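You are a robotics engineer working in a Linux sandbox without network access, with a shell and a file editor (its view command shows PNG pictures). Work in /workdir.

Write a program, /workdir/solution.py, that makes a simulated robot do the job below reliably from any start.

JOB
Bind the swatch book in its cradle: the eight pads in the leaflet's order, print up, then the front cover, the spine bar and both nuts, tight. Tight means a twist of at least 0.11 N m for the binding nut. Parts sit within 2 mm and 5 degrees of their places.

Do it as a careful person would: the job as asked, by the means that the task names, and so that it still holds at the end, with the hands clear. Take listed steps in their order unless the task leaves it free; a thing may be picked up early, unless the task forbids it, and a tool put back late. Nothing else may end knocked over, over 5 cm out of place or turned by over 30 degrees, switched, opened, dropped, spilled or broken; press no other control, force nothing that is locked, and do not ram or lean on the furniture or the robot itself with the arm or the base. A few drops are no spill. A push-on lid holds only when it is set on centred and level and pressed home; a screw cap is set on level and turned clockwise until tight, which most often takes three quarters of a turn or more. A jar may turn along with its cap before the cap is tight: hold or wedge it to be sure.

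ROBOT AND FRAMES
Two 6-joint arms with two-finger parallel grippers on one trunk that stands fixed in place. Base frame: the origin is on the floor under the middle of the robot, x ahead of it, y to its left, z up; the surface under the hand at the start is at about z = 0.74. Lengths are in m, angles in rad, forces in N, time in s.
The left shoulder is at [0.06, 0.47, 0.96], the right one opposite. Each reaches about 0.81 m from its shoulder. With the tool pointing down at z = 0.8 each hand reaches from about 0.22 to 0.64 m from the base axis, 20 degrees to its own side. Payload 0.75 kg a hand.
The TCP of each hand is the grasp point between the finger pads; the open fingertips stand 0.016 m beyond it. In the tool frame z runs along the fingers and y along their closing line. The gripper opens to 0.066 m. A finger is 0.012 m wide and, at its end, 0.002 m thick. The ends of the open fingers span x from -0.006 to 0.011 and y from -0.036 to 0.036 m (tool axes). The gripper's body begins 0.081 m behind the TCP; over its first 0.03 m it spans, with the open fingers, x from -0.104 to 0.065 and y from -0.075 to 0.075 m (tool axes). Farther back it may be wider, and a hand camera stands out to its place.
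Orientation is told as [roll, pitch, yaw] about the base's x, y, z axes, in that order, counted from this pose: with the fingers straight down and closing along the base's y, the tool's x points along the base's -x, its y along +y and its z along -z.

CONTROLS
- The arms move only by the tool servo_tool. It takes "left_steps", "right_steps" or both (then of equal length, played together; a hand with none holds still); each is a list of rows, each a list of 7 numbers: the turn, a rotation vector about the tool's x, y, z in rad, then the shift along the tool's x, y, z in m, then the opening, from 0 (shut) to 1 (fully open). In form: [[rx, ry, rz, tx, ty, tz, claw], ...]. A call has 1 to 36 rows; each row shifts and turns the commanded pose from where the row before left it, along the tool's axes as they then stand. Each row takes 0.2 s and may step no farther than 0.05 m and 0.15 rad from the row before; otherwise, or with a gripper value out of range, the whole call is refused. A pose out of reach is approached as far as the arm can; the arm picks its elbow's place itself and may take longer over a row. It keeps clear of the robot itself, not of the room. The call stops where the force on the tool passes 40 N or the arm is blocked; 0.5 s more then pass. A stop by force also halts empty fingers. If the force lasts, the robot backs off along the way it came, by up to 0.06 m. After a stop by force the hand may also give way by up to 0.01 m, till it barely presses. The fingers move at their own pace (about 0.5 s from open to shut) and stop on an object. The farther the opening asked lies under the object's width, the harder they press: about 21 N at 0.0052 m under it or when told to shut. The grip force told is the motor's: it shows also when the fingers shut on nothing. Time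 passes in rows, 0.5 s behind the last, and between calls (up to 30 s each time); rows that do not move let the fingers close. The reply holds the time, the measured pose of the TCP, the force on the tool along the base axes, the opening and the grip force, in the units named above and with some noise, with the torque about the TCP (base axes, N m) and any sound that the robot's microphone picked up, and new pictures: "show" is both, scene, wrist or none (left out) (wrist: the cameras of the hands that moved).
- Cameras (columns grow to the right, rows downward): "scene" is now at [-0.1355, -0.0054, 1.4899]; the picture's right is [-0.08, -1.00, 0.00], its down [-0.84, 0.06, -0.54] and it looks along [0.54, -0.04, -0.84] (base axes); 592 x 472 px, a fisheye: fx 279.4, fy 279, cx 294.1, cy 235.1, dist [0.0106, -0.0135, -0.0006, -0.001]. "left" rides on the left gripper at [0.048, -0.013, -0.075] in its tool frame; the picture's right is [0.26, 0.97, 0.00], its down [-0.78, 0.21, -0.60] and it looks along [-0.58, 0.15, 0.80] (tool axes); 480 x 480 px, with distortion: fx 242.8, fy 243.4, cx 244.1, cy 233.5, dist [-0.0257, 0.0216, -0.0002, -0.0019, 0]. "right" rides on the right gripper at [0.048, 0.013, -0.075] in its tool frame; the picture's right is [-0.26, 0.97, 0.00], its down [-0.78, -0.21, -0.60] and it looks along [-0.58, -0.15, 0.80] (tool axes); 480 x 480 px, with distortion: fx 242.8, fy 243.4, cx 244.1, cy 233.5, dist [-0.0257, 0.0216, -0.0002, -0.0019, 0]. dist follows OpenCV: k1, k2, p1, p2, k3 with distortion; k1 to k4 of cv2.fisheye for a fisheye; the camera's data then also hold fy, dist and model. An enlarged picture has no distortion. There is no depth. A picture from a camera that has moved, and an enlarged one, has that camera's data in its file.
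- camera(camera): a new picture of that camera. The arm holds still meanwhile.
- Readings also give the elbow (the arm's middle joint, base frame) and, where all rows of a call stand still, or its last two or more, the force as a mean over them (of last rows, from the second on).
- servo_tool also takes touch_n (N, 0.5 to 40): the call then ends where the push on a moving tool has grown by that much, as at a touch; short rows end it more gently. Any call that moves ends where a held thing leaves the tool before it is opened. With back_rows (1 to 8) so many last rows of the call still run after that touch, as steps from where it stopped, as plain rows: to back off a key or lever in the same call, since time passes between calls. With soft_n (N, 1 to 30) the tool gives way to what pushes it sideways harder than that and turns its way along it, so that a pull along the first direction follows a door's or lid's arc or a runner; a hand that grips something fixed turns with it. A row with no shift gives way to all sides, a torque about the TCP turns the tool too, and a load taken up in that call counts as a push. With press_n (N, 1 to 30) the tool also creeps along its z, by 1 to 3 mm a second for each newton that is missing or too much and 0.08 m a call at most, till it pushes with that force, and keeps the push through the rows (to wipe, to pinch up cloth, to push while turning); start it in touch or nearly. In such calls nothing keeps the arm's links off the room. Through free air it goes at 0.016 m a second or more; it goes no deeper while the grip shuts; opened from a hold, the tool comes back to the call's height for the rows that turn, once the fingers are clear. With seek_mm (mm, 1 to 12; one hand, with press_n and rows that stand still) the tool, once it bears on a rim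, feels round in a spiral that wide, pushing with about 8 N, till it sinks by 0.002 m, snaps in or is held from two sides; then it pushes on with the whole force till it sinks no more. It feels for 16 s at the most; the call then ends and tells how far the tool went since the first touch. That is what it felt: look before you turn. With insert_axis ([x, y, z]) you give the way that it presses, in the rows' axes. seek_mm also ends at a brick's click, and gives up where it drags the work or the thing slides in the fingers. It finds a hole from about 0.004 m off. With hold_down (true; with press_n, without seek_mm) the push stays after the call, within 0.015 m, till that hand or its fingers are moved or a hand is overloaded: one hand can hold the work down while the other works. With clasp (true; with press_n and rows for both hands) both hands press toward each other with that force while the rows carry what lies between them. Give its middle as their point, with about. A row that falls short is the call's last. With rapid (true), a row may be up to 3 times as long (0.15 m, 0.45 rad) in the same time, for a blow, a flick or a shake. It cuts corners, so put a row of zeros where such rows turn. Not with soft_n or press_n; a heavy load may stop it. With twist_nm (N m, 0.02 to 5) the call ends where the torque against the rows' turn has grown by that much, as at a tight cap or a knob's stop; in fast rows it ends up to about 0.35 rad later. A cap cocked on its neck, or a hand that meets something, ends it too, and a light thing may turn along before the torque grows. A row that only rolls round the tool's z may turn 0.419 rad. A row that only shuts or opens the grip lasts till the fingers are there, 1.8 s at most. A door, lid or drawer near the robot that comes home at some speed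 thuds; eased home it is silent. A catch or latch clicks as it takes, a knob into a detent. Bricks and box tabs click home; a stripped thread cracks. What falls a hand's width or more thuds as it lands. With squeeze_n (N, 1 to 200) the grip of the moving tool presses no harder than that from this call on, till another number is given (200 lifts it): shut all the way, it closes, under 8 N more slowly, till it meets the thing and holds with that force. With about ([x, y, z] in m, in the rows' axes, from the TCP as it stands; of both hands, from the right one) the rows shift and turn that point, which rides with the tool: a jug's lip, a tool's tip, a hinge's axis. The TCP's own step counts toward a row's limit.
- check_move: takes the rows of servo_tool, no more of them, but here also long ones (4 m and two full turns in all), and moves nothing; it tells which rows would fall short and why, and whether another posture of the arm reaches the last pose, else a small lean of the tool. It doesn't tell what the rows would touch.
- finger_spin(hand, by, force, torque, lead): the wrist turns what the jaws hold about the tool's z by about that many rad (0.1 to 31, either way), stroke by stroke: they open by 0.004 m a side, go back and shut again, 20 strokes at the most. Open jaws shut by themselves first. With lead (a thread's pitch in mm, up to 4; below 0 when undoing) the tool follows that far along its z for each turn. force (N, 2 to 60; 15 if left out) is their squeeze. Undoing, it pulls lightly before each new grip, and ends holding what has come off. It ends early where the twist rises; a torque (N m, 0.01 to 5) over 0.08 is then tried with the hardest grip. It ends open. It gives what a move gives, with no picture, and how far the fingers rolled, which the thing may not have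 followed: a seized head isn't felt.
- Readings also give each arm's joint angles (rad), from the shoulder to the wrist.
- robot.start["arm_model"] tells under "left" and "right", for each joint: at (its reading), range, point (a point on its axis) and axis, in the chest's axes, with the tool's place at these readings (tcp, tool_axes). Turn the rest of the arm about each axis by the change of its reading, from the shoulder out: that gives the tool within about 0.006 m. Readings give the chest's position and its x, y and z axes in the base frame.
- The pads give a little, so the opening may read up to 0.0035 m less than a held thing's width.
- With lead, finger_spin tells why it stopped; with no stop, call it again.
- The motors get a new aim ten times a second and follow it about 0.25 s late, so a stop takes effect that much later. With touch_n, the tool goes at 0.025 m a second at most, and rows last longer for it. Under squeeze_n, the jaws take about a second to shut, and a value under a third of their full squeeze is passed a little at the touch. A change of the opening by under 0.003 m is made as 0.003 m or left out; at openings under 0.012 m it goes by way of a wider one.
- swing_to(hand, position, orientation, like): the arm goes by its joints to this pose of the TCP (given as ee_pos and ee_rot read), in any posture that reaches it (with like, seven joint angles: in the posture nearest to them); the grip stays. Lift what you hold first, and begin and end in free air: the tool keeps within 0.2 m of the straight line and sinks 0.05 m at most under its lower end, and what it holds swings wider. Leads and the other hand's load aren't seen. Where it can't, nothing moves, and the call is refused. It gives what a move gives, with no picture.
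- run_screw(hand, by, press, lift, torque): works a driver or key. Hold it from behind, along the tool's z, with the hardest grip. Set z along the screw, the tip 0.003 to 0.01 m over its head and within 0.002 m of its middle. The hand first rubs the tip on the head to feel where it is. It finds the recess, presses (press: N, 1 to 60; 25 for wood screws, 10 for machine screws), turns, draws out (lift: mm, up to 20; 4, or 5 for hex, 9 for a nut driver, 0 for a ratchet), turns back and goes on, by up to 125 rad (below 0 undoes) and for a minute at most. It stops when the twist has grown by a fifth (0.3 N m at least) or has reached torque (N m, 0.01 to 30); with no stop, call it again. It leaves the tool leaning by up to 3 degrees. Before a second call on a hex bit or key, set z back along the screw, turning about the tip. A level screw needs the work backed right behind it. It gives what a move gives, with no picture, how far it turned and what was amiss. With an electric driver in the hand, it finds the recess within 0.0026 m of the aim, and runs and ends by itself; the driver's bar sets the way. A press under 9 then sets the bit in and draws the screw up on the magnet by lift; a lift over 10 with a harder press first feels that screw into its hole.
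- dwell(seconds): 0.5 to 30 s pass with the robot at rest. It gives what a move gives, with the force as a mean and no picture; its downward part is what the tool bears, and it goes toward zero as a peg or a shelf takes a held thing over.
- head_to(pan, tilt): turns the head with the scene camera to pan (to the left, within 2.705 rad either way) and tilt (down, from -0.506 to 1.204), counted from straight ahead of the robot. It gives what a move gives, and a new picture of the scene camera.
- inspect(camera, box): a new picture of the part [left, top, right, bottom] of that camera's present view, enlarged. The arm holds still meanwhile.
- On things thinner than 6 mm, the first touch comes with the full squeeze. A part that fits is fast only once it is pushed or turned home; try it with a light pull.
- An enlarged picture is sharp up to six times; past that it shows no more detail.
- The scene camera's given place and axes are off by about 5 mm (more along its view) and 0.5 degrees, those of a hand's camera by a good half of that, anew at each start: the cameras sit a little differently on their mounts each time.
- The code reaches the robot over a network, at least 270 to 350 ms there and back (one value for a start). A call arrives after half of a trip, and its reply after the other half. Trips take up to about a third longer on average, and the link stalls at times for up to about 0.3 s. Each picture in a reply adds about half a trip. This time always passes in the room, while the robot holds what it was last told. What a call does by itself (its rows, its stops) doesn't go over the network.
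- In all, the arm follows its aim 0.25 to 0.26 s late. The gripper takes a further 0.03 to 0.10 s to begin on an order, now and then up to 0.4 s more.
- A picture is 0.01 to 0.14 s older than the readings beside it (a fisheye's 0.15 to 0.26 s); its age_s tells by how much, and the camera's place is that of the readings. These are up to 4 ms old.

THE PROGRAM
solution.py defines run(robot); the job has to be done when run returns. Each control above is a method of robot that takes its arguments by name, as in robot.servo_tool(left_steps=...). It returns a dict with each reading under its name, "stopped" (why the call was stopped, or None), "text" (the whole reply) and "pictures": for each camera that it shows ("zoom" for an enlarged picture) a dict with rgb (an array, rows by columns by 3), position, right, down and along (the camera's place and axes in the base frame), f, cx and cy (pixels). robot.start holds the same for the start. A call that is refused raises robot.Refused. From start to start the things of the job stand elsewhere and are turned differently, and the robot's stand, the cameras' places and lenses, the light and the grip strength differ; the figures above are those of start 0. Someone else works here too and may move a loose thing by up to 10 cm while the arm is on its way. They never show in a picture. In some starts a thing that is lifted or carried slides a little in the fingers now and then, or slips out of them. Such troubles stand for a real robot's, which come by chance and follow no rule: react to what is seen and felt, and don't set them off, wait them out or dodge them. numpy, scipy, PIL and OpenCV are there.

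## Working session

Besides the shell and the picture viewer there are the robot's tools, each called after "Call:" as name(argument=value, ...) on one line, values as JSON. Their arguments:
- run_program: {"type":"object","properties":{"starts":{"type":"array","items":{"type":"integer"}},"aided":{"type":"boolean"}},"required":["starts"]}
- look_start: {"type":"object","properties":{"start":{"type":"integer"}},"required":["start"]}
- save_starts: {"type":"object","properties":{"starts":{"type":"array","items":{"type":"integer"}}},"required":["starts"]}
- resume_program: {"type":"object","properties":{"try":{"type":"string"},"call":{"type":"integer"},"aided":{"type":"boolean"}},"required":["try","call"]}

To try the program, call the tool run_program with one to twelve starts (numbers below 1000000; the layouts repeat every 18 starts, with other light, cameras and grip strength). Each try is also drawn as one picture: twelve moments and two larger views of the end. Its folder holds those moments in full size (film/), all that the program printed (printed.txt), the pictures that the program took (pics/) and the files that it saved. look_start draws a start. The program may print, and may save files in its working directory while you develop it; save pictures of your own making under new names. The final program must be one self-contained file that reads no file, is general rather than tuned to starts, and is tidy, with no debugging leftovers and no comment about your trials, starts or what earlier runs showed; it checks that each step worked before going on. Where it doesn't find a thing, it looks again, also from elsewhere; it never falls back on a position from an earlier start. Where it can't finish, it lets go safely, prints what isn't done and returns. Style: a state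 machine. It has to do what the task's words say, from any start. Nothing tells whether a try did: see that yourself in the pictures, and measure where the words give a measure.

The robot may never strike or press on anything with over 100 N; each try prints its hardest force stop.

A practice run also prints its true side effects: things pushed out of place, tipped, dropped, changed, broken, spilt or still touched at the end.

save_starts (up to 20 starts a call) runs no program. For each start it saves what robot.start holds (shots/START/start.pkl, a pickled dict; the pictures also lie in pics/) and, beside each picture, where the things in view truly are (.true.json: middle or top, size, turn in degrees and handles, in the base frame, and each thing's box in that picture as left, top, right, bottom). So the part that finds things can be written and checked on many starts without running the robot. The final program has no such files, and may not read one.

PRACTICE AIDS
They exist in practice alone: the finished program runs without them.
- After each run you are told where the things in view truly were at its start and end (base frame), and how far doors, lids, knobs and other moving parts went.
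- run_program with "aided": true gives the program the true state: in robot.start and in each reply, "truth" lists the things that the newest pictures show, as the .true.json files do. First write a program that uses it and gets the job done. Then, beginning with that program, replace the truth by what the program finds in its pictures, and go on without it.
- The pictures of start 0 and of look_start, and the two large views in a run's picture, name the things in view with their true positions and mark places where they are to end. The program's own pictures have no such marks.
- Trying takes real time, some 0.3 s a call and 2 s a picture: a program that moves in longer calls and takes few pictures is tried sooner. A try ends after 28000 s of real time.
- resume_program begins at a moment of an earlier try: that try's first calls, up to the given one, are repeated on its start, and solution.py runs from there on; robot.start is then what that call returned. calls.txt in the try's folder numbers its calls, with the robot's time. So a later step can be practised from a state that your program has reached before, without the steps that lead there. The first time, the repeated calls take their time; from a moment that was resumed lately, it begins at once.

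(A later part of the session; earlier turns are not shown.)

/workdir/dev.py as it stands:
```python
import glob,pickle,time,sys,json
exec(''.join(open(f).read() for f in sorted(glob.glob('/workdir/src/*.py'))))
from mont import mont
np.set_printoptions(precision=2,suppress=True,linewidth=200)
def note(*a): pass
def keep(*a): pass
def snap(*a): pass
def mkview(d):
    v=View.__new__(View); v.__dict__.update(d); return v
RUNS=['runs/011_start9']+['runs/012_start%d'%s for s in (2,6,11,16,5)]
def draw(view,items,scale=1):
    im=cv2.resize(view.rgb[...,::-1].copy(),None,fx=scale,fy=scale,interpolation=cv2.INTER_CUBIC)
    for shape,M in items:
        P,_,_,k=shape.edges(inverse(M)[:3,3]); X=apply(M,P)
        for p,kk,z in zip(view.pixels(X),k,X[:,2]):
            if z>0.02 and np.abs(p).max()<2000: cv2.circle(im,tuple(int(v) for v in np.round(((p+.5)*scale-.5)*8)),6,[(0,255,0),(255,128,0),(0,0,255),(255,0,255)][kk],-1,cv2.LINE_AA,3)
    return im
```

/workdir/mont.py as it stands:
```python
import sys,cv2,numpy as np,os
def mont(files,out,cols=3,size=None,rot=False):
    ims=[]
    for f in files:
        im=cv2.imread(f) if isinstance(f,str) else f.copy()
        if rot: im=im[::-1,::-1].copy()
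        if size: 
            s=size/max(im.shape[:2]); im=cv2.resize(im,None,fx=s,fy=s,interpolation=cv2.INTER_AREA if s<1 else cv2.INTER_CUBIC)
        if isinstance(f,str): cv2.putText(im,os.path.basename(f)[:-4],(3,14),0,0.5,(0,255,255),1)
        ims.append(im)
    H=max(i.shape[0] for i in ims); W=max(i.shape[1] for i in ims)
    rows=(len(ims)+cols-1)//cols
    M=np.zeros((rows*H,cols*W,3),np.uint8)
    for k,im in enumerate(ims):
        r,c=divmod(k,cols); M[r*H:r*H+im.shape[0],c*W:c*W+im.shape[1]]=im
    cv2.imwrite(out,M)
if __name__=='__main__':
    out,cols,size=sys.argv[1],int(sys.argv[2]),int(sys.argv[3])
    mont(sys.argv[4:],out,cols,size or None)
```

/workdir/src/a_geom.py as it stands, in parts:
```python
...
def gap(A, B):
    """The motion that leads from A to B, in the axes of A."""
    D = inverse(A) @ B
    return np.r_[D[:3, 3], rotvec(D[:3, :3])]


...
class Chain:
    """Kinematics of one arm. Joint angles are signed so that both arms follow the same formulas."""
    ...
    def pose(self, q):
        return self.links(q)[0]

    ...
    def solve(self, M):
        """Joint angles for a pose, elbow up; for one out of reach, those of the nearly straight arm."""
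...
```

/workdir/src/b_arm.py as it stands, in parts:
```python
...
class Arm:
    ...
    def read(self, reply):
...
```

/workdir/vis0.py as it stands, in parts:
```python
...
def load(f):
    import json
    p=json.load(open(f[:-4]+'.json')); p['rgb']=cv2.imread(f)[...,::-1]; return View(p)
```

Call:
run_program(starts=[9])

```text
start 9: the program ran to its end; ended at 188 s after 161 calls; force stops 0; side effects: none; picture: runs/017_start9/film.png
truly, at the start (base frame, m): purple swatch pad middle [0.49, -0.215, 0.76], turned -98.0 degrees; blue swatch pad middle [0.416, 0.187, 0.76], turned -89.0 degrees; green swatch pad middle [0.584, 0.191, 0.76], turned -89.0 degrees; yellow swatch pad middle [0.324, -0.19, 0.76], turned -98.0 degrees; orange swatch pad middle [0.332, 0.185, 0.76], turned -89.0 degrees; red swatch pad middle [0.573, -0.227, 0.76], turned -98.0 degrees; pink swatch pad middle [0.5, 0.189, 0.76], turned -89.0 degrees; white swatch pad middle [0.407, -0.203, 0.76], turned -98.0 degrees; front cover middle [0.314, 0.007, 0.759], turned -105.0 degrees; spine bar middle [0.397, -0.015, 0.759], turned -105.0 degrees; binding nut middle [0.387, -0.334, 0.746], turned 117.0 degrees; binding nut middle [0.503, -0.373, 0.746], turned 95.0 degrees; cover rest middle [0.353, -0.003, 0.749], turned -105.0 degrees; pad rest middle [0.458, 0.188, 0.749], turned -89.0 degrees; back cover middle [0.518, -0.01, 0.791], turned -90.0 degrees; pad rest middle [0.449, -0.209, 0.749], turned -98.0 degrees
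truly, at the end (base frame, m): purple swatch pad middle [0.49, -0.215, 0.76], turned -98.0 degrees; blue swatch pad middle [0.416, 0.187, 0.76], turned -89.0 degrees; green swatch pad middle [0.584, 0.191, 0.76], turned -89.0 degrees; yellow swatch pad middle [0.324, -0.19, 0.76], turned -98.0 degrees; orange swatch pad middle [0.332, 0.185, 0.76], turned -89.0 degrees; red swatch pad middle [0.573, -0.227, 0.76], turned -98.0 degrees; pink swatch pad middle [0.5, 0.189, 0.76], turned -89.0 degrees; white swatch pad middle [0.407, -0.203, 0.76], turned -98.0 degrees; front cover middle [0.314, 0.007, 0.759], turned -105.0 degrees; spine bar middle [0.397, -0.015, 0.759], turned -105.0 degrees; back cover middle [0.518, -0.01, 0.791], turned -90.0 degrees; leaflet middle [0.747, 0.016, 0.873], turned -90.0 degrees; cover rest middle [0.353, -0.003, 0.749], turned -105.0 degrees; pad rest middle [0.449, -0.209, 0.749], turned -98.0 degrees; pad rest middle [0.458, 0.188, 0.749], turned -89.0 degrees
```

```bash
cd /workdir; cat > t2.py <<'E'
exec(open('dev.py').read())
log,c=pickle.load(open(sorted(glob.glob('runs/*/data.pkl'))[-1],'rb')); ch=Chain.__new__(Chain); ch.__dict__.update(c)
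np.set_printoptions(precision=1,linewidth=220)
for t in dict.fromkeys(o[0] for o in log):
    O=[o for o in log if o[0]==t]; Q=np.array([o[2] for o in O]); A=np.array([ch.solve(o[1]) for o in O]); D=np.array([gap(o[1],ch.pose(o[2])) for o in O])
    print(t)
    if t[0]=='z': print('  dz',D[:,2]*1e3,'\n  e2',(Q-A)[:,2]*1e3,'\n  e4',(Q-A)[:,4]*1e3,'\n  e1',(Q-A)[:,1]*1e3)
    if t[0]=='r': print('  e5',(Q-A)[:,5]*1e3)
    if t[0]=='j': j=int(t[1]); print('  e',(Q-A)[:,j]*1e3,'others ptp',np.ptp(Q,axis=0)*1e3)
E
python t2.py
```

```text
z
  dz [-0.4] 
  e2 [-0.8] 
  e4 [8.5] 
  e1 [1.1]
z.2
  dz [-0.7 -0.8 -1.1 -1.2 -1.  -1.1 -1.3 -0.9 -1.1 -1.3 -1.3 -1.5 -1.4 -1.5 -1.6 -1.4 -1.6 -1.8 -1.8 -0.9 -1.1 -1.3 -1.5 -1.5] 
  e2 [-0.9 -0.8 -1.9 -2.2 -2.8 -3.9 -3.9 -3.  -4.2 -4.3 -4.4 -4.  -3.4 -3.2 -3.4 -3.9 -3.7 -3.6 -3.4 -5.1 -6.3 -6.2 -6.6 -6.4] 
  e4 [8.3 8.1 8.6 8.9 7.9 8.5 8.3 7.7 8.1 7.6 7.8 7.9 7.2 7.2 7.7 7.6 7.6 7.5 7.5 8.1 8.6 8.5 6.2 6.1] 
  e1 [ 0.7  0.4  0.5  0.5  0.8  1.   0.7  0.9  1.2  1.   0.9  0.6  0.5  0.2  0.1  0.7  0.3  0.  -0.2  2.3  2.5  2.1  1.9  1.8]
z1
  dz [-1.9 -0.  -0.4 -1.1 -1.8 -1.9 -0.2 -1.1 -0.6 -1.5 -1.7 -0.8 -1.1 -1.8] 
  e2 [ -5.4  -3.7 -10.1 -10.3  -8.9  -6.6  -7.1  -6.6  -5.4  -3.5  -2.6  -5.9  -5.4  -4.4] 
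  e4 [5.9 7.4 8.4 8.7 8.  6.6 7.2 8.5 8.7 7.8 8.6 8.  8.5 9. ] 
  e1 [ 0.5  3.5  5.9  4.4  2.5  1.   4.4  2.6  3.   0.6 -0.2  3.   2.5  0.7]
z1s
  dz [-2.1 -1.2 -0.7 -1.8 -1.1 -1.1 -0.9 -0.8 -1.6 -2.2] 
  e2 [ -4.3  -2.8  -1.5   0.2   0.5  -7.5  -6.7 -10.1  -9.8  -8.8] 
  e4 [8.4 8.6 8.7 5.  5.6 6.6 7.6 6.8 8.  8. ] 
  e1 [ 0.1  1.2  1.  -1.8 -0.4  3.3  3.3  5.4  3.9  2. ]
r
  e5 [2.7]
r1
  e5 [ 1.8  0.8  0.7 -0.3 -1.3  6.5  5.5  4.7  3.8  2.9  2.   0.7 -0.  -1. ]
j0
  e [-2.6 -3.4 -2.9 -3.2 -2.1 -1.8 -2.3 -3.7 -2.4 -1.   0.6  2.1  3.5  2.8  3.3  3.6] others ptp [ 9.4  1.2  9.4  6.2 12.4  5.2]
j1
  e [ 5.   3.   2.9 -0.  -1.   6.4  3.5  1.4  8.8 13.8 17.3 19.2 22.5 25.3 27.5 30.5] others ptp [ 1.7 23.9 20.5  6.6 18.5  8.8]
j2
  e [ -6.5  -9.6 -12.8 -16.  -13.9  -6.3  -7.3  -6.7  -4.1 -21.9 -18.9  -8.1  -6.2  -3.2 -11.   -7.2] others ptp [ 1.   6.3 25.9  8.9 16.7  8.9]
j3
  e [-5.7 -6.9 -0.1 -1.7 -3.1 -4.7 -6.2 -7.5 -6.  -4.4 -1.4  0.2  1.6  3.   4.5  6. ] others ptp [ 0.7  3.8  5.2 10.3  1.7  4. ]
j4
  e [12.9 11.8 10.5  8.8  7.1  2.3 12.  11.4 12.6 16.1 18.2 21.3 -2.5 -0.6  0.7  2.5] others ptp [ 0.5  2.  23.7  6.  25.   8.8]
j5
  e [ 1.  -0.4 -1.9 -3.5 -4.9  1.5 -0.   0.7  2.   3.5  5.   6.6  8.1  7.9  9.3 10.8] others ptp [ 0.5  2.1 12.1  2.2  6.2 10.2]
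```

```bash
cd /workdir; ls; wc -l src/*.py devhooks.py; cat build.sh m0.py; cat src/a_geom.py
```

```text
an10.py
an2.py
an3.py
an4.py
an5.py
an6.py
an7.py
an8.py
an9.py
build.sh
dev.py
devhooks.py
e1.py
e2.py
e3.py
e4.py
e5.py
e6.py
e7.py
e8.py
kin0.py
lib0.py
m0.py
mont.py
pics
runs
shots
solution.py
src
start0
t1.py
t2.py
t3.py
t4.py
t5.py
t6.py
t7.py
t8.py
tmp
vis0.py
  153 src/a_geom.py
  217 src/b_arm.py
   64 src/c_view.py
  210 src/d_fit.py
  252 src/e_find.py
   49 src/f_grasp.py
  192 src/g_job.py
   68 devhooks.py
 1205 total
cat src/*.py devhooks.py $1 > solution.py

def run(robot):
    robot=Spy(robot)
    try: Binder(robot).run()
    except Trouble as e: note('TROUBLE',e); print('TROUBLE',e)
"""Binds the swatch book: eight pads, the front cover, the spine bar and two nuts."""
import cv2
import numpy as np
from scipy.optimize import least_squares, linear_sum_assignment

# ---------------------------------------------------------------- geometry

EX, EY, EZ = np.eye(3)
TOOL_DOWN = np.diag([-1.0, 1.0, -1.0])


def unit(v):
    return v / (np.linalg.norm(v, axis=-1, keepdims=True) + 1e-12)


def rot(w):
    return cv2.Rodrigues(np.asarray(w, float))[0]


def rotvec(R):
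    v = 0.5 * np.array([R[2, 1] - R[1, 2], R[0, 2] - R[2, 0], R[1, 0] - R[0, 1]])
    s, c = np.linalg.norm(v), 0.5 * (np.trace(R) - 1)
    if c < -0.99:
        return cv2.Rodrigues(np.ascontiguousarray(R))[0].ravel()
    return v * (np.arctan2(s, c) / s if s > 1e-9 else 1.0)


def frame(R=None, p=(0, 0, 0)):
    M = np.eye(4)
    if R is not None:
        M[:3, :3] = R
    M[:3, 3] = p
    return M


def shift(*p):
    return frame(None, p if len(p) == 3 else p[0])


def inverse(M):
    return frame(M[:3, :3].T, -M[:3, :3].T @ M[:3, 3])


def apply(M, X):
    return np.asarray(X, float) @ M[:3, :3].T + M[:3, 3]


def small(x):
    """The motion of a shift x[:3] and a turn x[3:]."""
    return frame(rot(x[3:]), x[:3])


def gap(A, B):
    """The motion that leads from A to B, in the axes of A."""
    D = inverse(A) @ B
    return np.r_[D[:3, 3], rotvec(D[:3, :3])]


def flat(x, y, z, yaw):
    return frame(rot(yaw * EZ), (x, y, z))


def yaw_of(M):
    return np.arctan2(M[1, 0], M[0, 0])


def between(A, B, share):
    """The pose that lies a share of the straight way from A to B."""
    return frame(A[:3, :3] @ rot(share * rotvec(A[:3, :3].T @ B[:3, :3])), A[:3, 3] + share * (B - A)[:3, 3])


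def levelled(M):
    return flat(*M[:3, 3], yaw_of(M))


def tilt_of(M):
    return np.arccos(np.clip(M[2, 2], -1, 1))


def wrap(a):
    return (a + np.pi) % (2 * np.pi) - np.pi


def angles_of(R):
    A = R @ TOOL_DOWN
    return [float(np.arctan2(A[2, 1], A[2, 2])), float(-np.arcsin(A[2, 0])), float(np.arctan2(A[1, 0], A[0, 0]))]


def from_angles(a):
    return rot(a[2] * EZ) @ rot(a[1] * EY) @ rot(a[0] * EX) @ TOOL_DOWN


def leaning(azimuth, lean, side=0.0):
    """Tool axes with the fingers leaning toward an azimuth, the camera on top, the closing line tipped by side."""
    ahead = np.array([np.cos(azimuth), np.sin(azimuth), 0.0])
    z = np.sin(lean) * ahead - np.cos(lean) * EZ
    x = np.cos(lean) * ahead + np.sin(lean) * EZ
    return rot(side * ahead) @ np.column_stack([x, np.cross(z, x), z])


class Chain:
    """Kinematics of one arm. Joint angles are signed so that both arms follow the same formulas."""

    MOVING = [0, 1, 3, 4, 5, 6]

    def __init__(self, start, hand):
        model = start["arm_model"][hand]
        point = np.array(model["point"]) + np.round(start["chest position"], 3)
        mirror = np.sign(model["axis"][0][2])
        self.sign = np.array([mirror, 1, 1, mirror, 1, mirror])
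        self.range = np.sort(np.array(model["range"])[self.MOVING] * self.sign[:, None], axis=1)
        self.shoulder = point[1]
        upper = point[3] - point[1]
        self.upper = np.linalg.norm(upper)
        self.crook = np.arctan2(upper @ np.cross(model["axis"][1], EZ), upper[2]) - model["at"][1]
        self.fore = np.linalg.norm(point[5] - point[3])
        self.hand = np.linalg.norm(np.array(model["tcp"]) - model["point"][5])

    def joints(self, readings):
        return np.array(readings)[self.MOVING] * self.sign

    def readings(self, q):
        return [float(a) for a in np.insert(q * self.sign, 2, 0.0)]

    def links(self, q):
        """The tool's pose, and a point and the direction of each joint's axis."""
        turn = rot(q[0] * EZ)
        elbow = self.shoulder + self.upper * turn @ [np.sin(q[1] + self.crook), 0, np.cos(q[1] + self.crook)]
        fore = turn @ rot((q[1] + q[2]) * EY)
        wrist = elbow + self.fore * fore[:, 2]
        rolled = fore @ rot(q[3] * EZ)
        R = rolled @ rot(q[4] * EY) @ rot(q[5] * EZ)
        points = np.array([self.shoulder, self.shoulder, elbow, wrist, wrist, wrist])
        axes = np.array([EZ, turn[:, 1], turn[:, 1], fore[:, 2], rolled[:, 1], R[:, 2]])
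        return frame(R, wrist + self.hand * R[:, 2]), points, axes

    def pose(self, q):
        return self.links(q)[0]

    def jacobian(self, q):
        M, points, axes = self.links(q)
        return np.vstack([np.cross(axes, M[:3, 3] - points).T, axes.T])

    def solve(self, M):
        """Joint angles for a pose, elbow up; for one out of reach, those of the nearly straight arm."""
        w = M[:3, 3] - self.hand * M[:3, 2] - self.shoulder
        c = np.clip((w @ w - self.upper ** 2 - self.fore ** 2) / (2 * self.upper * self.fore), -0.9, 0.995)
        bend = np.arccos(c)
        lift = np.arctan2(np.hypot(w[0], w[1]), w[2]) - np.arctan2(self.fore * np.sin(bend), self.upper + self.fore * c)
        waist = np.arctan2(w[1], w[0])
        W = (rot(waist * EZ) @ rot((lift + bend) * EY)).T @ M[:3, :3]
        return np.array([waist, lift - self.crook, bend + self.crook, np.arctan2(W[1, 2], W[0, 2]),
                         np.arccos(np.clip(W[2, 2], -1, 1)), np.arctan2(W[2, 1], -W[2, 0])])
```

```bash
cd /workdir; cat src/b_arm.py src/c_view.py
```

```text
# ---------------------------------------------------------------- arms

class Trouble(Exception):
    """A step did not work out."""


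class Arm:
    """One arm: its readings, the play of its joints, and the map from readings to where the tool truly is."""

    JOINT_NOISE = np.array([1.0, 3.5, 4.0, 2.0, 3.0, 3.0]) * 1e-3
    # offsets of the six joints, then shift and turn of the shoulder, then of the tool
    ERROR_SPREAD = np.repeat([0.03, 0.008, 0.01, 0.0015, 0.005], [6, 3, 3, 3, 3])
    FULL_WIDTH = 0.066

    def __init__(self, robot, hand):
        self.robot, self.hand = robot, hand
        self.chain = Chain(robot.start, hand)
        self.inward = -np.sign(self.chain.shoulder[1])
        self.claw = 1.0
        self.sag = np.array([0, 0.02, 0.008, 0, 0, 0.0])
        self.play = np.array([1.5, 11, 6, 2, 2, 2]) * 1e-3
        self.doubt = np.array([np.diag([(2 * n) ** 2, (0.3 * p) ** 2]) for n, p in zip(self.JOINT_NOISE, self.play)])
        self.errors = np.zeros(len(self.ERROR_SPREAD))
        self.sightings = []
        self.read(robot.start)
        self.aim, self.command = self.q.copy(), self.chain.pose(self.q)
        self.mount = inverse(self.chain.pose(self.q)) @ View(robot.start["pictures"][hand]).pose

    def read(self, reply):
        h = self.hand
        q = self.chain.joints(reply[h + "_joint angles"])
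        M = self.chain.pose(q)
        miss = np.r_[np.array(reply[h + "_ee_pos"]) - M[:3, 3], rotvec(from_angles(reply[h + "_ee_rot"]) @ M[:3, :3].T)]
        weight = np.repeat([1 / 0.08, 1 / 1.2], 3)
        J = self.chain.jacobian(q) * weight[:, None]
        self.q = q + np.linalg.solve(J.T @ J + np.eye(6) / 0.55 ** 2, J.T @ (miss * weight))
        self.width = reply[h + "_width"]
        self.grip = reply[h + "_finger_force"]

    # -- where the tool truly is

    def place(self, q, errors=None):
        """The tool's pose on the table for joint readings q."""
        e = self.errors if errors is None else errors
        base = shift(self.chain.shoulder)
        return base @ small(e[6:12]) @ inverse(base) @ self.chain.pose(q + e[:6]) @ small(e[12:])

    def refit(self):
        """Fits the arm's errors to the camera poses that pictures of the table have given."""
        floor = np.diag(np.repeat([0.0006, 0.003], 3) ** 2)
        weights = [np.linalg.cholesky(np.linalg.inv(np.linalg.inv(known) + floor)).T for _, _, known in self.sightings]

        def misses(e):
            return np.concatenate([e / self.ERROR_SPREAD] + [
                w @ gap(camera, self.place(q, e) @ self.mount) for (q, camera, _), w in zip(self.sightings, weights)])

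        self.errors = least_squares(misses, self.errors, loss="soft_l1", f_scale=2, x_scale=0.01).x

    @property
    def tool(self):
        return self.place(self.q)

    def joints_for(self, M):
        q = self.chain.solve(M)
        wish = M
        for _ in range(6):
            miss = inverse(self.place(q)) @ M
            if np.abs(miss - np.eye(4)).max() < 2e-5:
                break
            wish = wish @ miss
            q = self.chain.solve(wish)
        return q

    def margin(self, q):
        """How far the joints stay from their limits and the elbow from straight, in rad."""
        low, high = self.chain.range.T
        return min((q - low).min(), (high - q).min() + 0.02, 0.25 * (q[2] - self.chain.crook - 0.2), 0.3 * (q[4] - 0.12))

    def look(self):
        view = View(self.robot.camera(camera=self.hand)["pictures"][self.hand])
        view.pose = self.tool @ self.mount
        Fingers(self.width).hide(view, inverse(self.mount))
        return view

    def measure_mount(self):
        """Finds the camera's place on the gripper from the fingers' outline at two openings."""
        views = []
        for claw in (0.3, 1.0):
            self.fingers(claw)
            views.append((View(self.robot.camera(camera=self.hand)["pictures"][self.hand]), Fingers(self.width)))
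        for guess in (shift(x, y, 0) for x in (0, 0.005, -0.005) for y in (0, 0.005, -0.005)):
            fit = Fit([(view, shape, lambda x: inverse(self.mount) @ guess @ small(x)) for view, shape in views],
                      np.repeat([0.004, 0.005], 3), 16)
            if min(fit.support(0), fit.support(1)) > 0.75:
                self.mount = inverse(guess @ small(fit.x)) @ self.mount
                return True
        return False

    # -- moving

    def rows(self, aims, step):
        """Rows that take the commanded pose through these joint positions, at most a step at a time."""
        rows = []
        for last, aim in zip([self.aim] + aims, aims):
            count, longest = 1 + int(np.abs(aim - last).max() / (4 * step)), 1.0
            while longest > step:
                poses = [self.chain.pose(q) for q in np.linspace(last, aim, count + 1)]
                moves = np.array([gap(A, B) for A, B in zip(poses, poses[1:])])
                longest = max(np.linalg.norm(moves[:, :3], axis=1).max(), np.linalg.norm(moves[:, 3:], axis=1).max() / 3.5)
                count = max(count + 1, int(count * longest / step))
            for M in poses[1:]:
                # The robot keeps four decimals of a row, so what is rounded off goes into the next one.
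                move = np.round(gap(self.command, M), 4)
                self.command = self.command @ small(move)
                rows.append([*move[3:].tolist(), *move[:3].tolist(), float(self.claw)])
        return rows

    def play_rows(self, rows, **options):
        for k in range(0, len(rows), 36):
            reply = self.robot.servo_tool(**{self.hand + "_steps": rows[k:k + 36]}, **options)
            self.read(reply)
            if reply["stopped"]:
                return reply["stopped"]
        return None

    def send(self, aims, step=0.03, **options):
        low, high = self.chain.range.T
        aims = [np.clip(a, np.maximum(low, [-9, -9, self.chain.crook + 0.08, -9, -9, -9]), high - 0.002) for a in aims]
        stopped = self.play_rows(self.rows(aims, step), **options)
        self.aim = aims[-1]
        return stopped

    def learn(self, way):
        """Refines each joint's sag and play from where it came to rest after moving one way."""
        for j in np.flatnonzero(way):
            H = np.array([1.0, -way[j]])
            P = self.doubt[j] + np.diag([(0.7 * self.JOINT_NOISE[j]) ** 2, 0])
            gain = P @ H / (H @ P @ H + (0.7 * self.JOINT_NOISE[j]) ** 2)
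            change = gain * (self.q[j] - self.aim[j] - H @ [self.sag[j], self.play[j]])
            self.sag[j] += change[0]
            self.play[j] = np.clip(self.play[j] + change[1], 0, 0.02)
            self.doubt[j] = P - np.outer(gain, H @ P)

    def follow(self, path, step=0.03, **options):
        """Goes through joint positions in one move."""
        aims, last = [], self.q
        for q in path:
            way = np.where(np.abs(q - last) > 0.003, np.sign(q - last), 0)
            aims += [last - self.sag + way * self.play, q - self.sag + way * self.play][len(aims) > 0:]
            last = q
        stopped = self.send(aims, step, **options)
        if not stopped:
            self.learn(way)
        return stopped

    def line(self, start, goal, spacing=0.025):
        whole = gap(start, goal)
        count = int(1 + np.linalg.norm(whole[:3]) / spacing + np.linalg.norm(whole[3:]) / (8 * spacing))
        return [self.joints_for(between(start, goal, k / count)) for k in range(1, count + 1)]

    def glide(self, goal, step=0.012):
        """Moves the tool along a straight line."""
        if self.follow(self.line(self.tool, goal), step):
            raise Trouble(f"the {self.hand} arm met something")

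    def travel(self, goal, height=0.885):
        """Rises to a safe height, crosses over and comes down on the goal."""
        start = self.tool
        up, over = (shift(0, 0, max(0.0, height - M[2, 3])) @ M for M in (start, goal))
        path = self.line(start, up) if start[2, 3] < height - 0.005 else []
        path += self.line(up, over, 0.08) + (self.line(over, goal) if goal[2, 3] < height else [])
        if self.follow(path):
            raise Trouble(f"the {self.hand} arm met something")

    def park(self):
        self.travel(frame(leaning(0.94 * self.inward, 0.5), [0.36, -0.45 * self.inward, 0.98]))

    def nudge(self, goal, part, slack):
        """One correction of a point that rides with the tool; joints that would stick or overshoot are left alone."""
        now = self.tool @ part
        miss = np.r_[goal[:3, 3] - now[:3, 3], rotvec(goal[:3, :3] @ now[:3, :3].T)] / slack
        J = np.zeros((6, 6))
        for j in range(6):
            moved = self.place(self.q + 1e-4 * np.eye(6)[j]) @ part
            J[:, j] = np.r_[moved[:3, 3] - now[:3, 3], rotvec(moved[:3, :3] @ now[:3, :3].T)] / slack / 1e-4
        best = None
        for still in ([], [1], [2], [1, 2]):
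            free = np.ones(6)
            free[still] = 0
            A = J * free
            move = np.linalg.solve(A.T @ A + np.eye(6) / 0.08 ** 2, A.T @ miss)
            cost = np.sum((miss - A @ move) ** 2) + np.sum((A * self.JOINT_NOISE * 0.5) ** 2)
            if best is None or cost < best[0]:
                best = cost, move
        move = best[1]
        way = np.clip(move / 0.0015, -1, 1)
        stopped = self.send([self.q + move - self.sag + way * self.play], 0.012)
        if not stopped:
            self.learn(np.trunc(way))
        return stopped

    def off_by(self, goal, part, slack):
        now = self.tool @ part
        return np.r_[goal[:3, 3] - now[:3, 3], rotvec(goal[:3, :3] @ now[:3, :3].T)] / slack

    def settle(self, goal, part, slack, tries=12):
        for _ in range(tries):
            if np.abs(self.off_by(goal, part, slack)).max() <= 1:
                return True
            self.nudge(goal, part, slack)
        return np.abs(self.off_by(goal, part, slack)).max() <= 1

    def fingers(self, claw, rows=4, **options):
        self.claw = claw
        return self.play_rows([[0, 0, 0, 0, 0, 0, float(claw)]] * rows, **options)


# ---------------------------------------------------------------- pictures

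class View:
    """A picture with its camera."""

    def __init__(self, picture):
        self.rgb = np.ascontiguousarray(picture["rgb"])
        self.image = cv2.GaussianBlur(self.rgb.astype(np.float32), (0, 0), 0.7)
        u, _, v = np.linalg.svd(np.column_stack([picture["right"], picture["down"], picture["along"]]))
        self.pose = frame(u @ v, picture["position"])
        self.focal = np.array([picture["f"], picture.get("fy", picture["f"])])
        self.centre = np.array([picture["cx"], picture["cy"]])
        self.dist, self.fisheye = picture.get("dist"), picture.get("model") == "fisheye"
        self.hidden = np.zeros(self.rgb.shape[:2], np.uint8)

    def pixels(self, X):
        """Where points given in the camera's axes appear."""
        x = X[..., :2] / np.maximum(X[..., 2:], 1e-4)
        if self.dist is not None:
            r2, k = (x ** 2).sum(-1, keepdims=True), self.dist
            if self.fisheye:
                r = np.sqrt(r2) + 1e-12
                t = np.arctan(r)
                x = x * t * np.polyval([k[3], k[2], k[1], k[0], 1], t * t) / r
            else:
                a, b = x[..., :1], x[..., 1:]
                x = x * (1 + r2 * (k[0] + r2 * k[1])) + np.concatenate(
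                    [2 * k[2] * a * b + k[3] * (r2 + 2 * a * a), k[2] * (r2 + 2 * b * b) + 2 * k[3] * a * b], -1)
        return x * self.focal + self.centre

    def project(self, X):
        return self.pixels(apply(inverse(self.pose), X))

    def rays(self, uv):
        """Directions on the table's axes in which pixels look."""
        uv = np.asarray(uv, float)
        X = np.concatenate([(uv - self.centre) / self.focal, np.ones_like(uv[..., :1])], -1)
        for _ in range(0 if self.dist is None else 8):
            X[..., :2] += (uv - self.pixels(X)) / self.focal
        return unit(X) @ self.pose[:3, :3].T

    def ground(self, uv, z):
        d = self.rays(uv)
        return self.pose[:3, 3] + d * (z - self.pose[2, 3]) / d[..., 2:]

    def colours(self, uv):
        grid = uv.reshape(-1, uv.shape[-2] if uv.ndim > 1 else 1, 2).astype(np.float32)
        out = cv2.remap(self.image, grid[..., 0], grid[..., 1], cv2.INTER_LINEAR, borderMode=cv2.BORDER_REPLICATE)
        return out.reshape(*uv.shape[:-1], 3)

    def cover(self, X, border):
        """Marks the hull of points, given in the camera's axes, as hiding what lies behind."""
        flatly = X[:, :2] / np.maximum(X[:, 2:], 0.004) * self.focal + self.centre
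        near = np.abs(flatly - self.centre).max(1, keepdims=True) < 1.2 * self.centre.max()
        hull = cv2.convexHull(np.round(np.where(near, self.pixels(X), flatly)).astype(np.int32))
        cv2.fillConvexPoly(self.hidden, hull, 1)
        cv2.polylines(self.hidden, [hull], True, 1, 2 * border - 1)

    def shows(self, uv, border=3):
        size = np.array(self.rgb.shape[1::-1])
        i = np.clip(uv, 0, size - 1).astype(int)
        return ((uv > border) & (uv < size - 1 - border)).all(-1) & (self.hidden[i[..., 1], i[..., 0]] == 0)
```

```bash
cd /workdir; cat src/d_fit.py src/f_grasp.py
```

```text
# ---------------------------------------------------------------- shapes, and fitting their edges to pictures
# A part's origin is the middle of its top face; x runs along it, y toward its holes, z up.

POST_X, POST_Y, POST_RADIUS, POST_HEIGHT = 0.05, 0.016, 0.0025, 0.054
RIM, LOWER, HOLE, POST = range(4)


def ring(centre, radius, count, inward=False):
    a = np.arange(count) * 2 * np.pi / count
    out = np.column_stack([np.cos(a), np.sin(a), 0 * a])
    return centre + radius * out, np.cross(EZ, out), -out if inward else out


def line(a, b, out, step):
    count = max(2, int(np.linalg.norm(np.subtract(b, a)) / step) + 1)
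    return np.linspace(a, b, count), np.tile(unit(np.subtract(b, a)), (count, 1)), np.tile(out, (count, 1))


def joined(pieces):
    """Points, directions along the edge, directions away from the face, and kinds."""
    return [np.concatenate([p[0][k] for p in pieces]) for k in range(3)] + [
        np.concatenate([np.full(len(p[0][0]), p[1]) for p in pieces])]


def post_edges(foot, eye, low, high):
    across = unit(np.cross(EZ, eye - foot))
    return [(line(foot + s * POST_RADIUS * across + low * EZ, foot + s * POST_RADIUS * across + high * EZ, s * across, 0.002), POST)
            for s in (1, -1)]


class Plate:
    def __init__(self, length, width, thickness, hole_y, hole_radius=0.0033, dull=True):
        self.length, self.width, self.thickness = length, width, thickness
        self.hole_y, self.hole_radius, self.dull = hole_y, hole_radius, dull
        self.holes = np.array([[-POST_X, hole_y, 0], [POST_X, hole_y, 0]])
        x, y = np.meshgrid(np.linspace(-0.46, 0.46, 12) * length, np.array([-0.4, -0.15, 0.15, 0.4]) * width)
        self.face = np.column_stack([x.ravel(), y.ravel(), 0 * x.ravel()])

    def sides(self):
        a, b = self.length / 2, self.width / 2
        for s in (1, -1):
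            yield line([0.002 - a, s * b, 0], [a - 0.002, s * b, 0], s * EY, 0.004)
            yield line([s * a, 0.002 - b, 0], [s * a, b - 0.002, 0], s * EX, 0.0025)

    def edges(self, eye):
        pieces = [(ring(h, self.hole_radius, 14, True), HOLE) for h in self.holes]
        for P, T, out in self.sides():
            pieces.append(((P, T, out), RIM))
            if unit(eye - P.mean(0)) @ out[0] > 0.15:
                pieces.append(((P - self.thickness * EZ, T, out - 2 * EZ), LOWER))
        return joined(pieces)


class Back(Plate):
    """The back cover with its two posts. The cradle's brackets hide its corners."""

    def edges(self, eye):
        pieces = [(line([-0.058, s * self.width / 2, 0], [0.058, s * self.width / 2, 0], s * EY, 0.004), RIM) for s in (1, -1)]
        for s in (1, -1):
            if unit(eye - s * self.length / 2 * EX) @ (s * EX) < 0:
                pieces.append((line([s * self.length / 2, -0.02, 0], [s * self.length / 2, 0.02, 0], s * EX, 0.003), RIM))
        for foot in self.holes:
            if np.linalg.norm((eye - foot)[:2]) > 0.25 * eye[2]:
                pieces += post_edges(foot, eye, 0.003, POST_HEIGHT - 0.003)
        return joined(pieces)


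class Nut:
    radius, bore, thickness, dull = 0.01, 0.0027, 0.012, False
    face = ring(np.zeros(3), 0.0065, 16)[0]

    def edges(self, eye):
        P, T, out = ring(np.zeros(3), self.radius, 36)
        front = np.einsum("ij,ij->i", unit(eye - P), out) > 0.12
        return joined([((P, T, out), RIM), (ring(np.zeros(3), self.bore, 16, True), HOLE),
                       ((P[front] - self.thickness * EZ, T[front], out[front] - 2 * EZ), LOWER)])


PAD, COVER = Plate(0.15, 0.052, 0.005, POST_Y), Plate(0.15, 0.052, 0.003, POST_Y)
BAR, BACK, NUT = Plate(0.14, 0.016, 0.003, 0.0, 0.003, dull=False), Back(0.15, 0.052, 0.003, POST_Y), Nut()


def face_colour(view, shape, M):
    """The colour of a part's top face; M leads from the part's axes to the camera's."""
    uv = view.pixels(apply(M, shape.face))
    seen = view.shows(uv)
    return np.median(view.colours(uv)[seen], axis=0) if seen.sum() >= 4 else None


class EdgeSearch:
    """The colour steps that lie near a shape's expected edges in one picture."""

    def __init__(self, view, shape, place, x, reach):
        M = place(x)
        P, T, out, kind = shape.edges(inverse(M)[:3, 3])
        X = apply(M, P)
        uv = view.pixels(X)
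        seen = view.shows(uv) & (X[:, 2] > 0.02)
        P, T, out, uv, self.kind = P[seen], T[seen], out[seen], uv[seen], kind[seen]
        self.share, self.uv, self.empty = seen.mean(), uv, seen.sum() < 8
        if self.empty:
            return
        along = unit(view.pixels(apply(M, P + 1e-4 * T)) - uv)
        normal = along[:, ::-1] * [1, -1]
        normal *= np.where(np.sum(normal * (view.pixels(apply(M, P + 1e-4 * out)) - uv), 1) < 0, -1, 1)[:, None]
        self.normal = normal
        self.slope = np.stack([np.sum(normal * (view.pixels(apply(place(x + 1e-5 * e), P)) - uv), 1) / 1e-5
                               for e in np.eye(len(x))], 1)
        k = np.arange(-reach - 3, reach + 1.01, 0.5)
        track = uv[:, None] + k[:, None] * normal[:, None]
        aside = along[:, None] * np.where(self.kind == HOLE, 0.4, 1.5)[:, None, None]
        colours = (view.colours(track) + view.colours(track + aside) + view.colours(track - aside)) / 3
        step = np.linalg.norm(colours[:, 2:] - colours[:, :-2], axis=-1)
        a, b, c = step[:, 4:-2], step[:, 5:-1], step[:, 6:]
        self.offset = k[6:-2] + 0.25 * np.clip((a - c) / np.minimum(a - 2 * b + c, -1e-6), -1, 1)
        level = 1.5 + 0.02 * np.linalg.norm(colours[:, 6:-2], axis=-1)
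        self.strength = (b >= a) * (b > c) * b ** 2 / (b ** 2 + level ** 2) * view.shows(track[:, 6:-2], 2)
        self.strength *= np.minimum(1, 0.25 + 2 * b / (step.max(1, keepdims=True) + 1e-6))
        face = face_colour(view, shape, M)
        if shape.dull and face is not None:
            inner = colours[:, 1:-7] + 12
            tint = np.linalg.norm(unit(inner) - unit(face + 12), axis=-1) / 0.1
            shade = np.log(np.linalg.norm(inner, axis=-1) / np.linalg.norm(face + 12)) / 0.35
            like = 0.1 + 0.9 * np.exp(-0.5 * (tint ** 2 + shade ** 2))
            self.strength *= np.where(np.isin(self.kind, (RIM, HOLE))[:, None], like, 0.6)

    def pull(self, dx, blur):
        """For each edge point, how far off the likeliest step lies, and how much it counts."""
        off = self.offset - (self.slope @ dx)[:, None]
        w = self.strength * np.exp(-0.5 * (off / blur) ** 2)
        total = w.sum(1)
        return (w * off).sum(1) / (total + 1e-9), total / (total + 0.2)


class Fit:
    """Finds the numbers x that lay shapes' edges on the edges in pictures.

    Each sight is (view, shape, place); place(x) leads from the shape's axes to the camera's.
    spread tells how far from zero x is expected, reach how many pixels away the edges may be."""

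    PIXEL_NOISE = 1.0

    def __init__(self, sights, spread, reach):
        prior = np.diag(1 / np.square(spread))
        self.x, self.information = np.zeros(len(spread)), prior
        for far in [r for r in (reach, reach / 2) if r > 4] + [4, 3]:
            searches = [EdgeSearch(*sight, self.x, far) for sight in sights]
            usable = [s for s in searches if not s.empty]
            dx = np.zeros_like(self.x)
            for blur in np.geomspace(0.5 * far if far > 3 else 0.8, max(0.55, 0.12 * far), 8):
                H, g = prior.copy(), -prior @ (self.x + dx)
                for s in usable:
                    off, weight = s.pull(dx, blur)
                    weighted = s.slope.T * weight / max(self.PIXEL_NOISE, blur) ** 2
                    H += weighted @ s.slope
                    g += weighted @ off
                dx += np.linalg.solve(H, g)
            self.x, self.information = self.x + dx, H
        self.searches, self.rest = searches, dx

    def support(self, index=0, kinds=(RIM, HOLE)):
        """The share of a sight's edge points of these kinds that have a clear step within a pixel."""
        s = self.searches[index]
        chosen = np.isin(s.kind, kinds)
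        if s.empty or chosen.sum() < 4:
            return 0.0
        near = np.abs(s.offset - (s.slope @ self.rest)[:, None]) < 1.0
        return float(((s.strength * near).max(1) > 0.3)[chosen].mean())


FREE, ON_TABLE = np.ones(6), np.array([1, 1, 1e-3, 1e-3, 1e-3, 1])


def fit_part(views, shape, M, spread, reach):
    """Refines a part's pose M in pictures whose cameras are known; spread is along and about the part's axes."""
    fit = Fit([(v, shape, lambda x, eye=inverse(v.pose): eye @ M @ small(x)) for v in views], spread, reach)
    return M @ small(fit.x), fit


class Fingers:
    """The outline of both fingers' ends in the tool's axes. Points are those of the finger on +y with the jaws shut."""

    TOP, TOE = np.array([0.0095, 0.0002, 0.0161]), np.array([-0.0005, 0.0, 0.0153])
    BACK, HEEL = np.array([0.0155, 0.0201, -0.02]), np.array([-0.0208, 0.0056, -0.04])
    BULK = np.array([[0.017, 0.024, -0.025], [0.030, 0.014, -0.045], [0.030, 0.034, -0.045], [0.02, 0.012, -0.06],
                     [-0.034, 0.006, -0.062], [-0.034, 0.03, -0.075], [0.01, 0.04, -0.075], [-0.02, 0.04, -0.045]])
    dull, face = False, np.zeros((1, 3))

    def __init__(self, width):
        self.width = width

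    def corners(self, points, side):
        return (np.array(points) + self.width / 2 * EY) * [1, side, 1]

    def edges(self, eye):
        pieces = []
        for side in (1, -1):
            top, toe, back, heel = self.corners([self.TOP, self.TOE, self.BACK, self.HEEL], side)
            for a, b, begin, end, out, step in ((top, back, 0.06, 0.6, EX, 0.0016), (top, toe, 0.15, 0.85, 0.3 * EZ - side * EY, 0.0012),
                                                (toe, heel, 0.04, 0.9, -side * EY, 0.0026)):
                pieces.append((line(a + begin * (b - a), a + end * (b - a), out, step), RIM))
        return joined(pieces)

    def hide(self, view, M):
        """Marks in a hand's picture what the fingers cover; M leads from the tool's axes to the camera's."""
        for side in (1, -1):
            for points in ([self.TOP, self.TOE, self.BACK, self.HEEL, self.BULK[0], self.BULK[-1]], [self.HEEL, *self.BULK]):
                view.cover(apply(M, self.corners(points, side)), 3)


# ---------------------------------------------------------------- choosing grasps

HOUSING = np.array([[-0.103, 0.021, -0.095], [-0.103, -0.021, -0.095], [-0.03, 0.075, -0.081], [-0.03, -0.075, -0.081]])
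REST_Z = 0.746


def plate_grasp(shape, end, offset, lean, side, room=1.0):
    """The tool's pose in a plate's axes, gripping its long edges with the fingers pointing along end * x.

    offset is from the middle toward the hand; side tips the wrist away from the holes; room is what is free beneath."""
    R = leaning(0 if end > 0 else np.pi, lean, end * side)
    drop = (shape.width * np.cos(side) + shape.thickness * np.sin(side)) * np.sin(side)
    depth = min(max(0.0035, shape.thickness + 0.002 - drop / 2), shape.thickness + room - drop - 0.0005)
    if depth < min(0.003, 0.8 * shape.thickness):
        return None
    down = unit(R[2, 1] * R[:, 1] - EZ)
    toe = np.array([-end * offset, 0, -shape.thickness / 2]) + down * (depth - shape.thickness / 2 + drop / 2) / np.cos(side)
    return frame(R, toe - R @ Fingers.TOE)


def strain(arm, tool):
    """A cost for a tool pose: how near it is to the arm's limits, and its housing to the things on the table."""
    margin = arm.margin(arm.joints_for(tool))
    clear = apply(tool, HOUSING)[:, 2].min() - BACK_Z
    if margin < 0.012 or clear < 0:
        return np.inf
    return (max(0.0, 0.09 - margin) / 0.025) ** 2 + (max(0.0, 0.02 - clear) / 0.01) ** 2


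def best_grasp(arm, shape, poses, room=lambda offset: 1.0, sides=(0, 3, 6, 9)):
    """The cost and the grasp that suit an arm best for a plate at all of these poses."""
    offsets = (0.018, 0.052, 0.062) if shape is BAR else (0.03, 0.04, 0.05, 0.058, 0.066)
    options = sorted((((side / 4) ** 2 + ((offset - 0.03) / 0.022) ** 2 + ((lean - 30) / 12) ** 2, offset, lean, side)
                      for offset in offsets for lean in (10, 18, 24, 30, 35, 39, 43, 47, 52) for side in sides))
    best = np.inf, None
    for cost, offset, lean, side in options:
        grasp = plate_grasp(shape, -arm.inward, offset, np.radians(lean), np.radians(side), room(offset))
        if grasp is None or side > 8 and offset < 0.05:
            continue
        for M in poses:
            if cost < best[0]:
                cost += strain(arm, M @ grasp)
        if cost < best[0]:
            best = cost, grasp
            chosen = offset, lean, side  #DEV
    note("grasp", arm.hand, best[0], chosen if best[1] is not None else None)  #DEV
    return best
```

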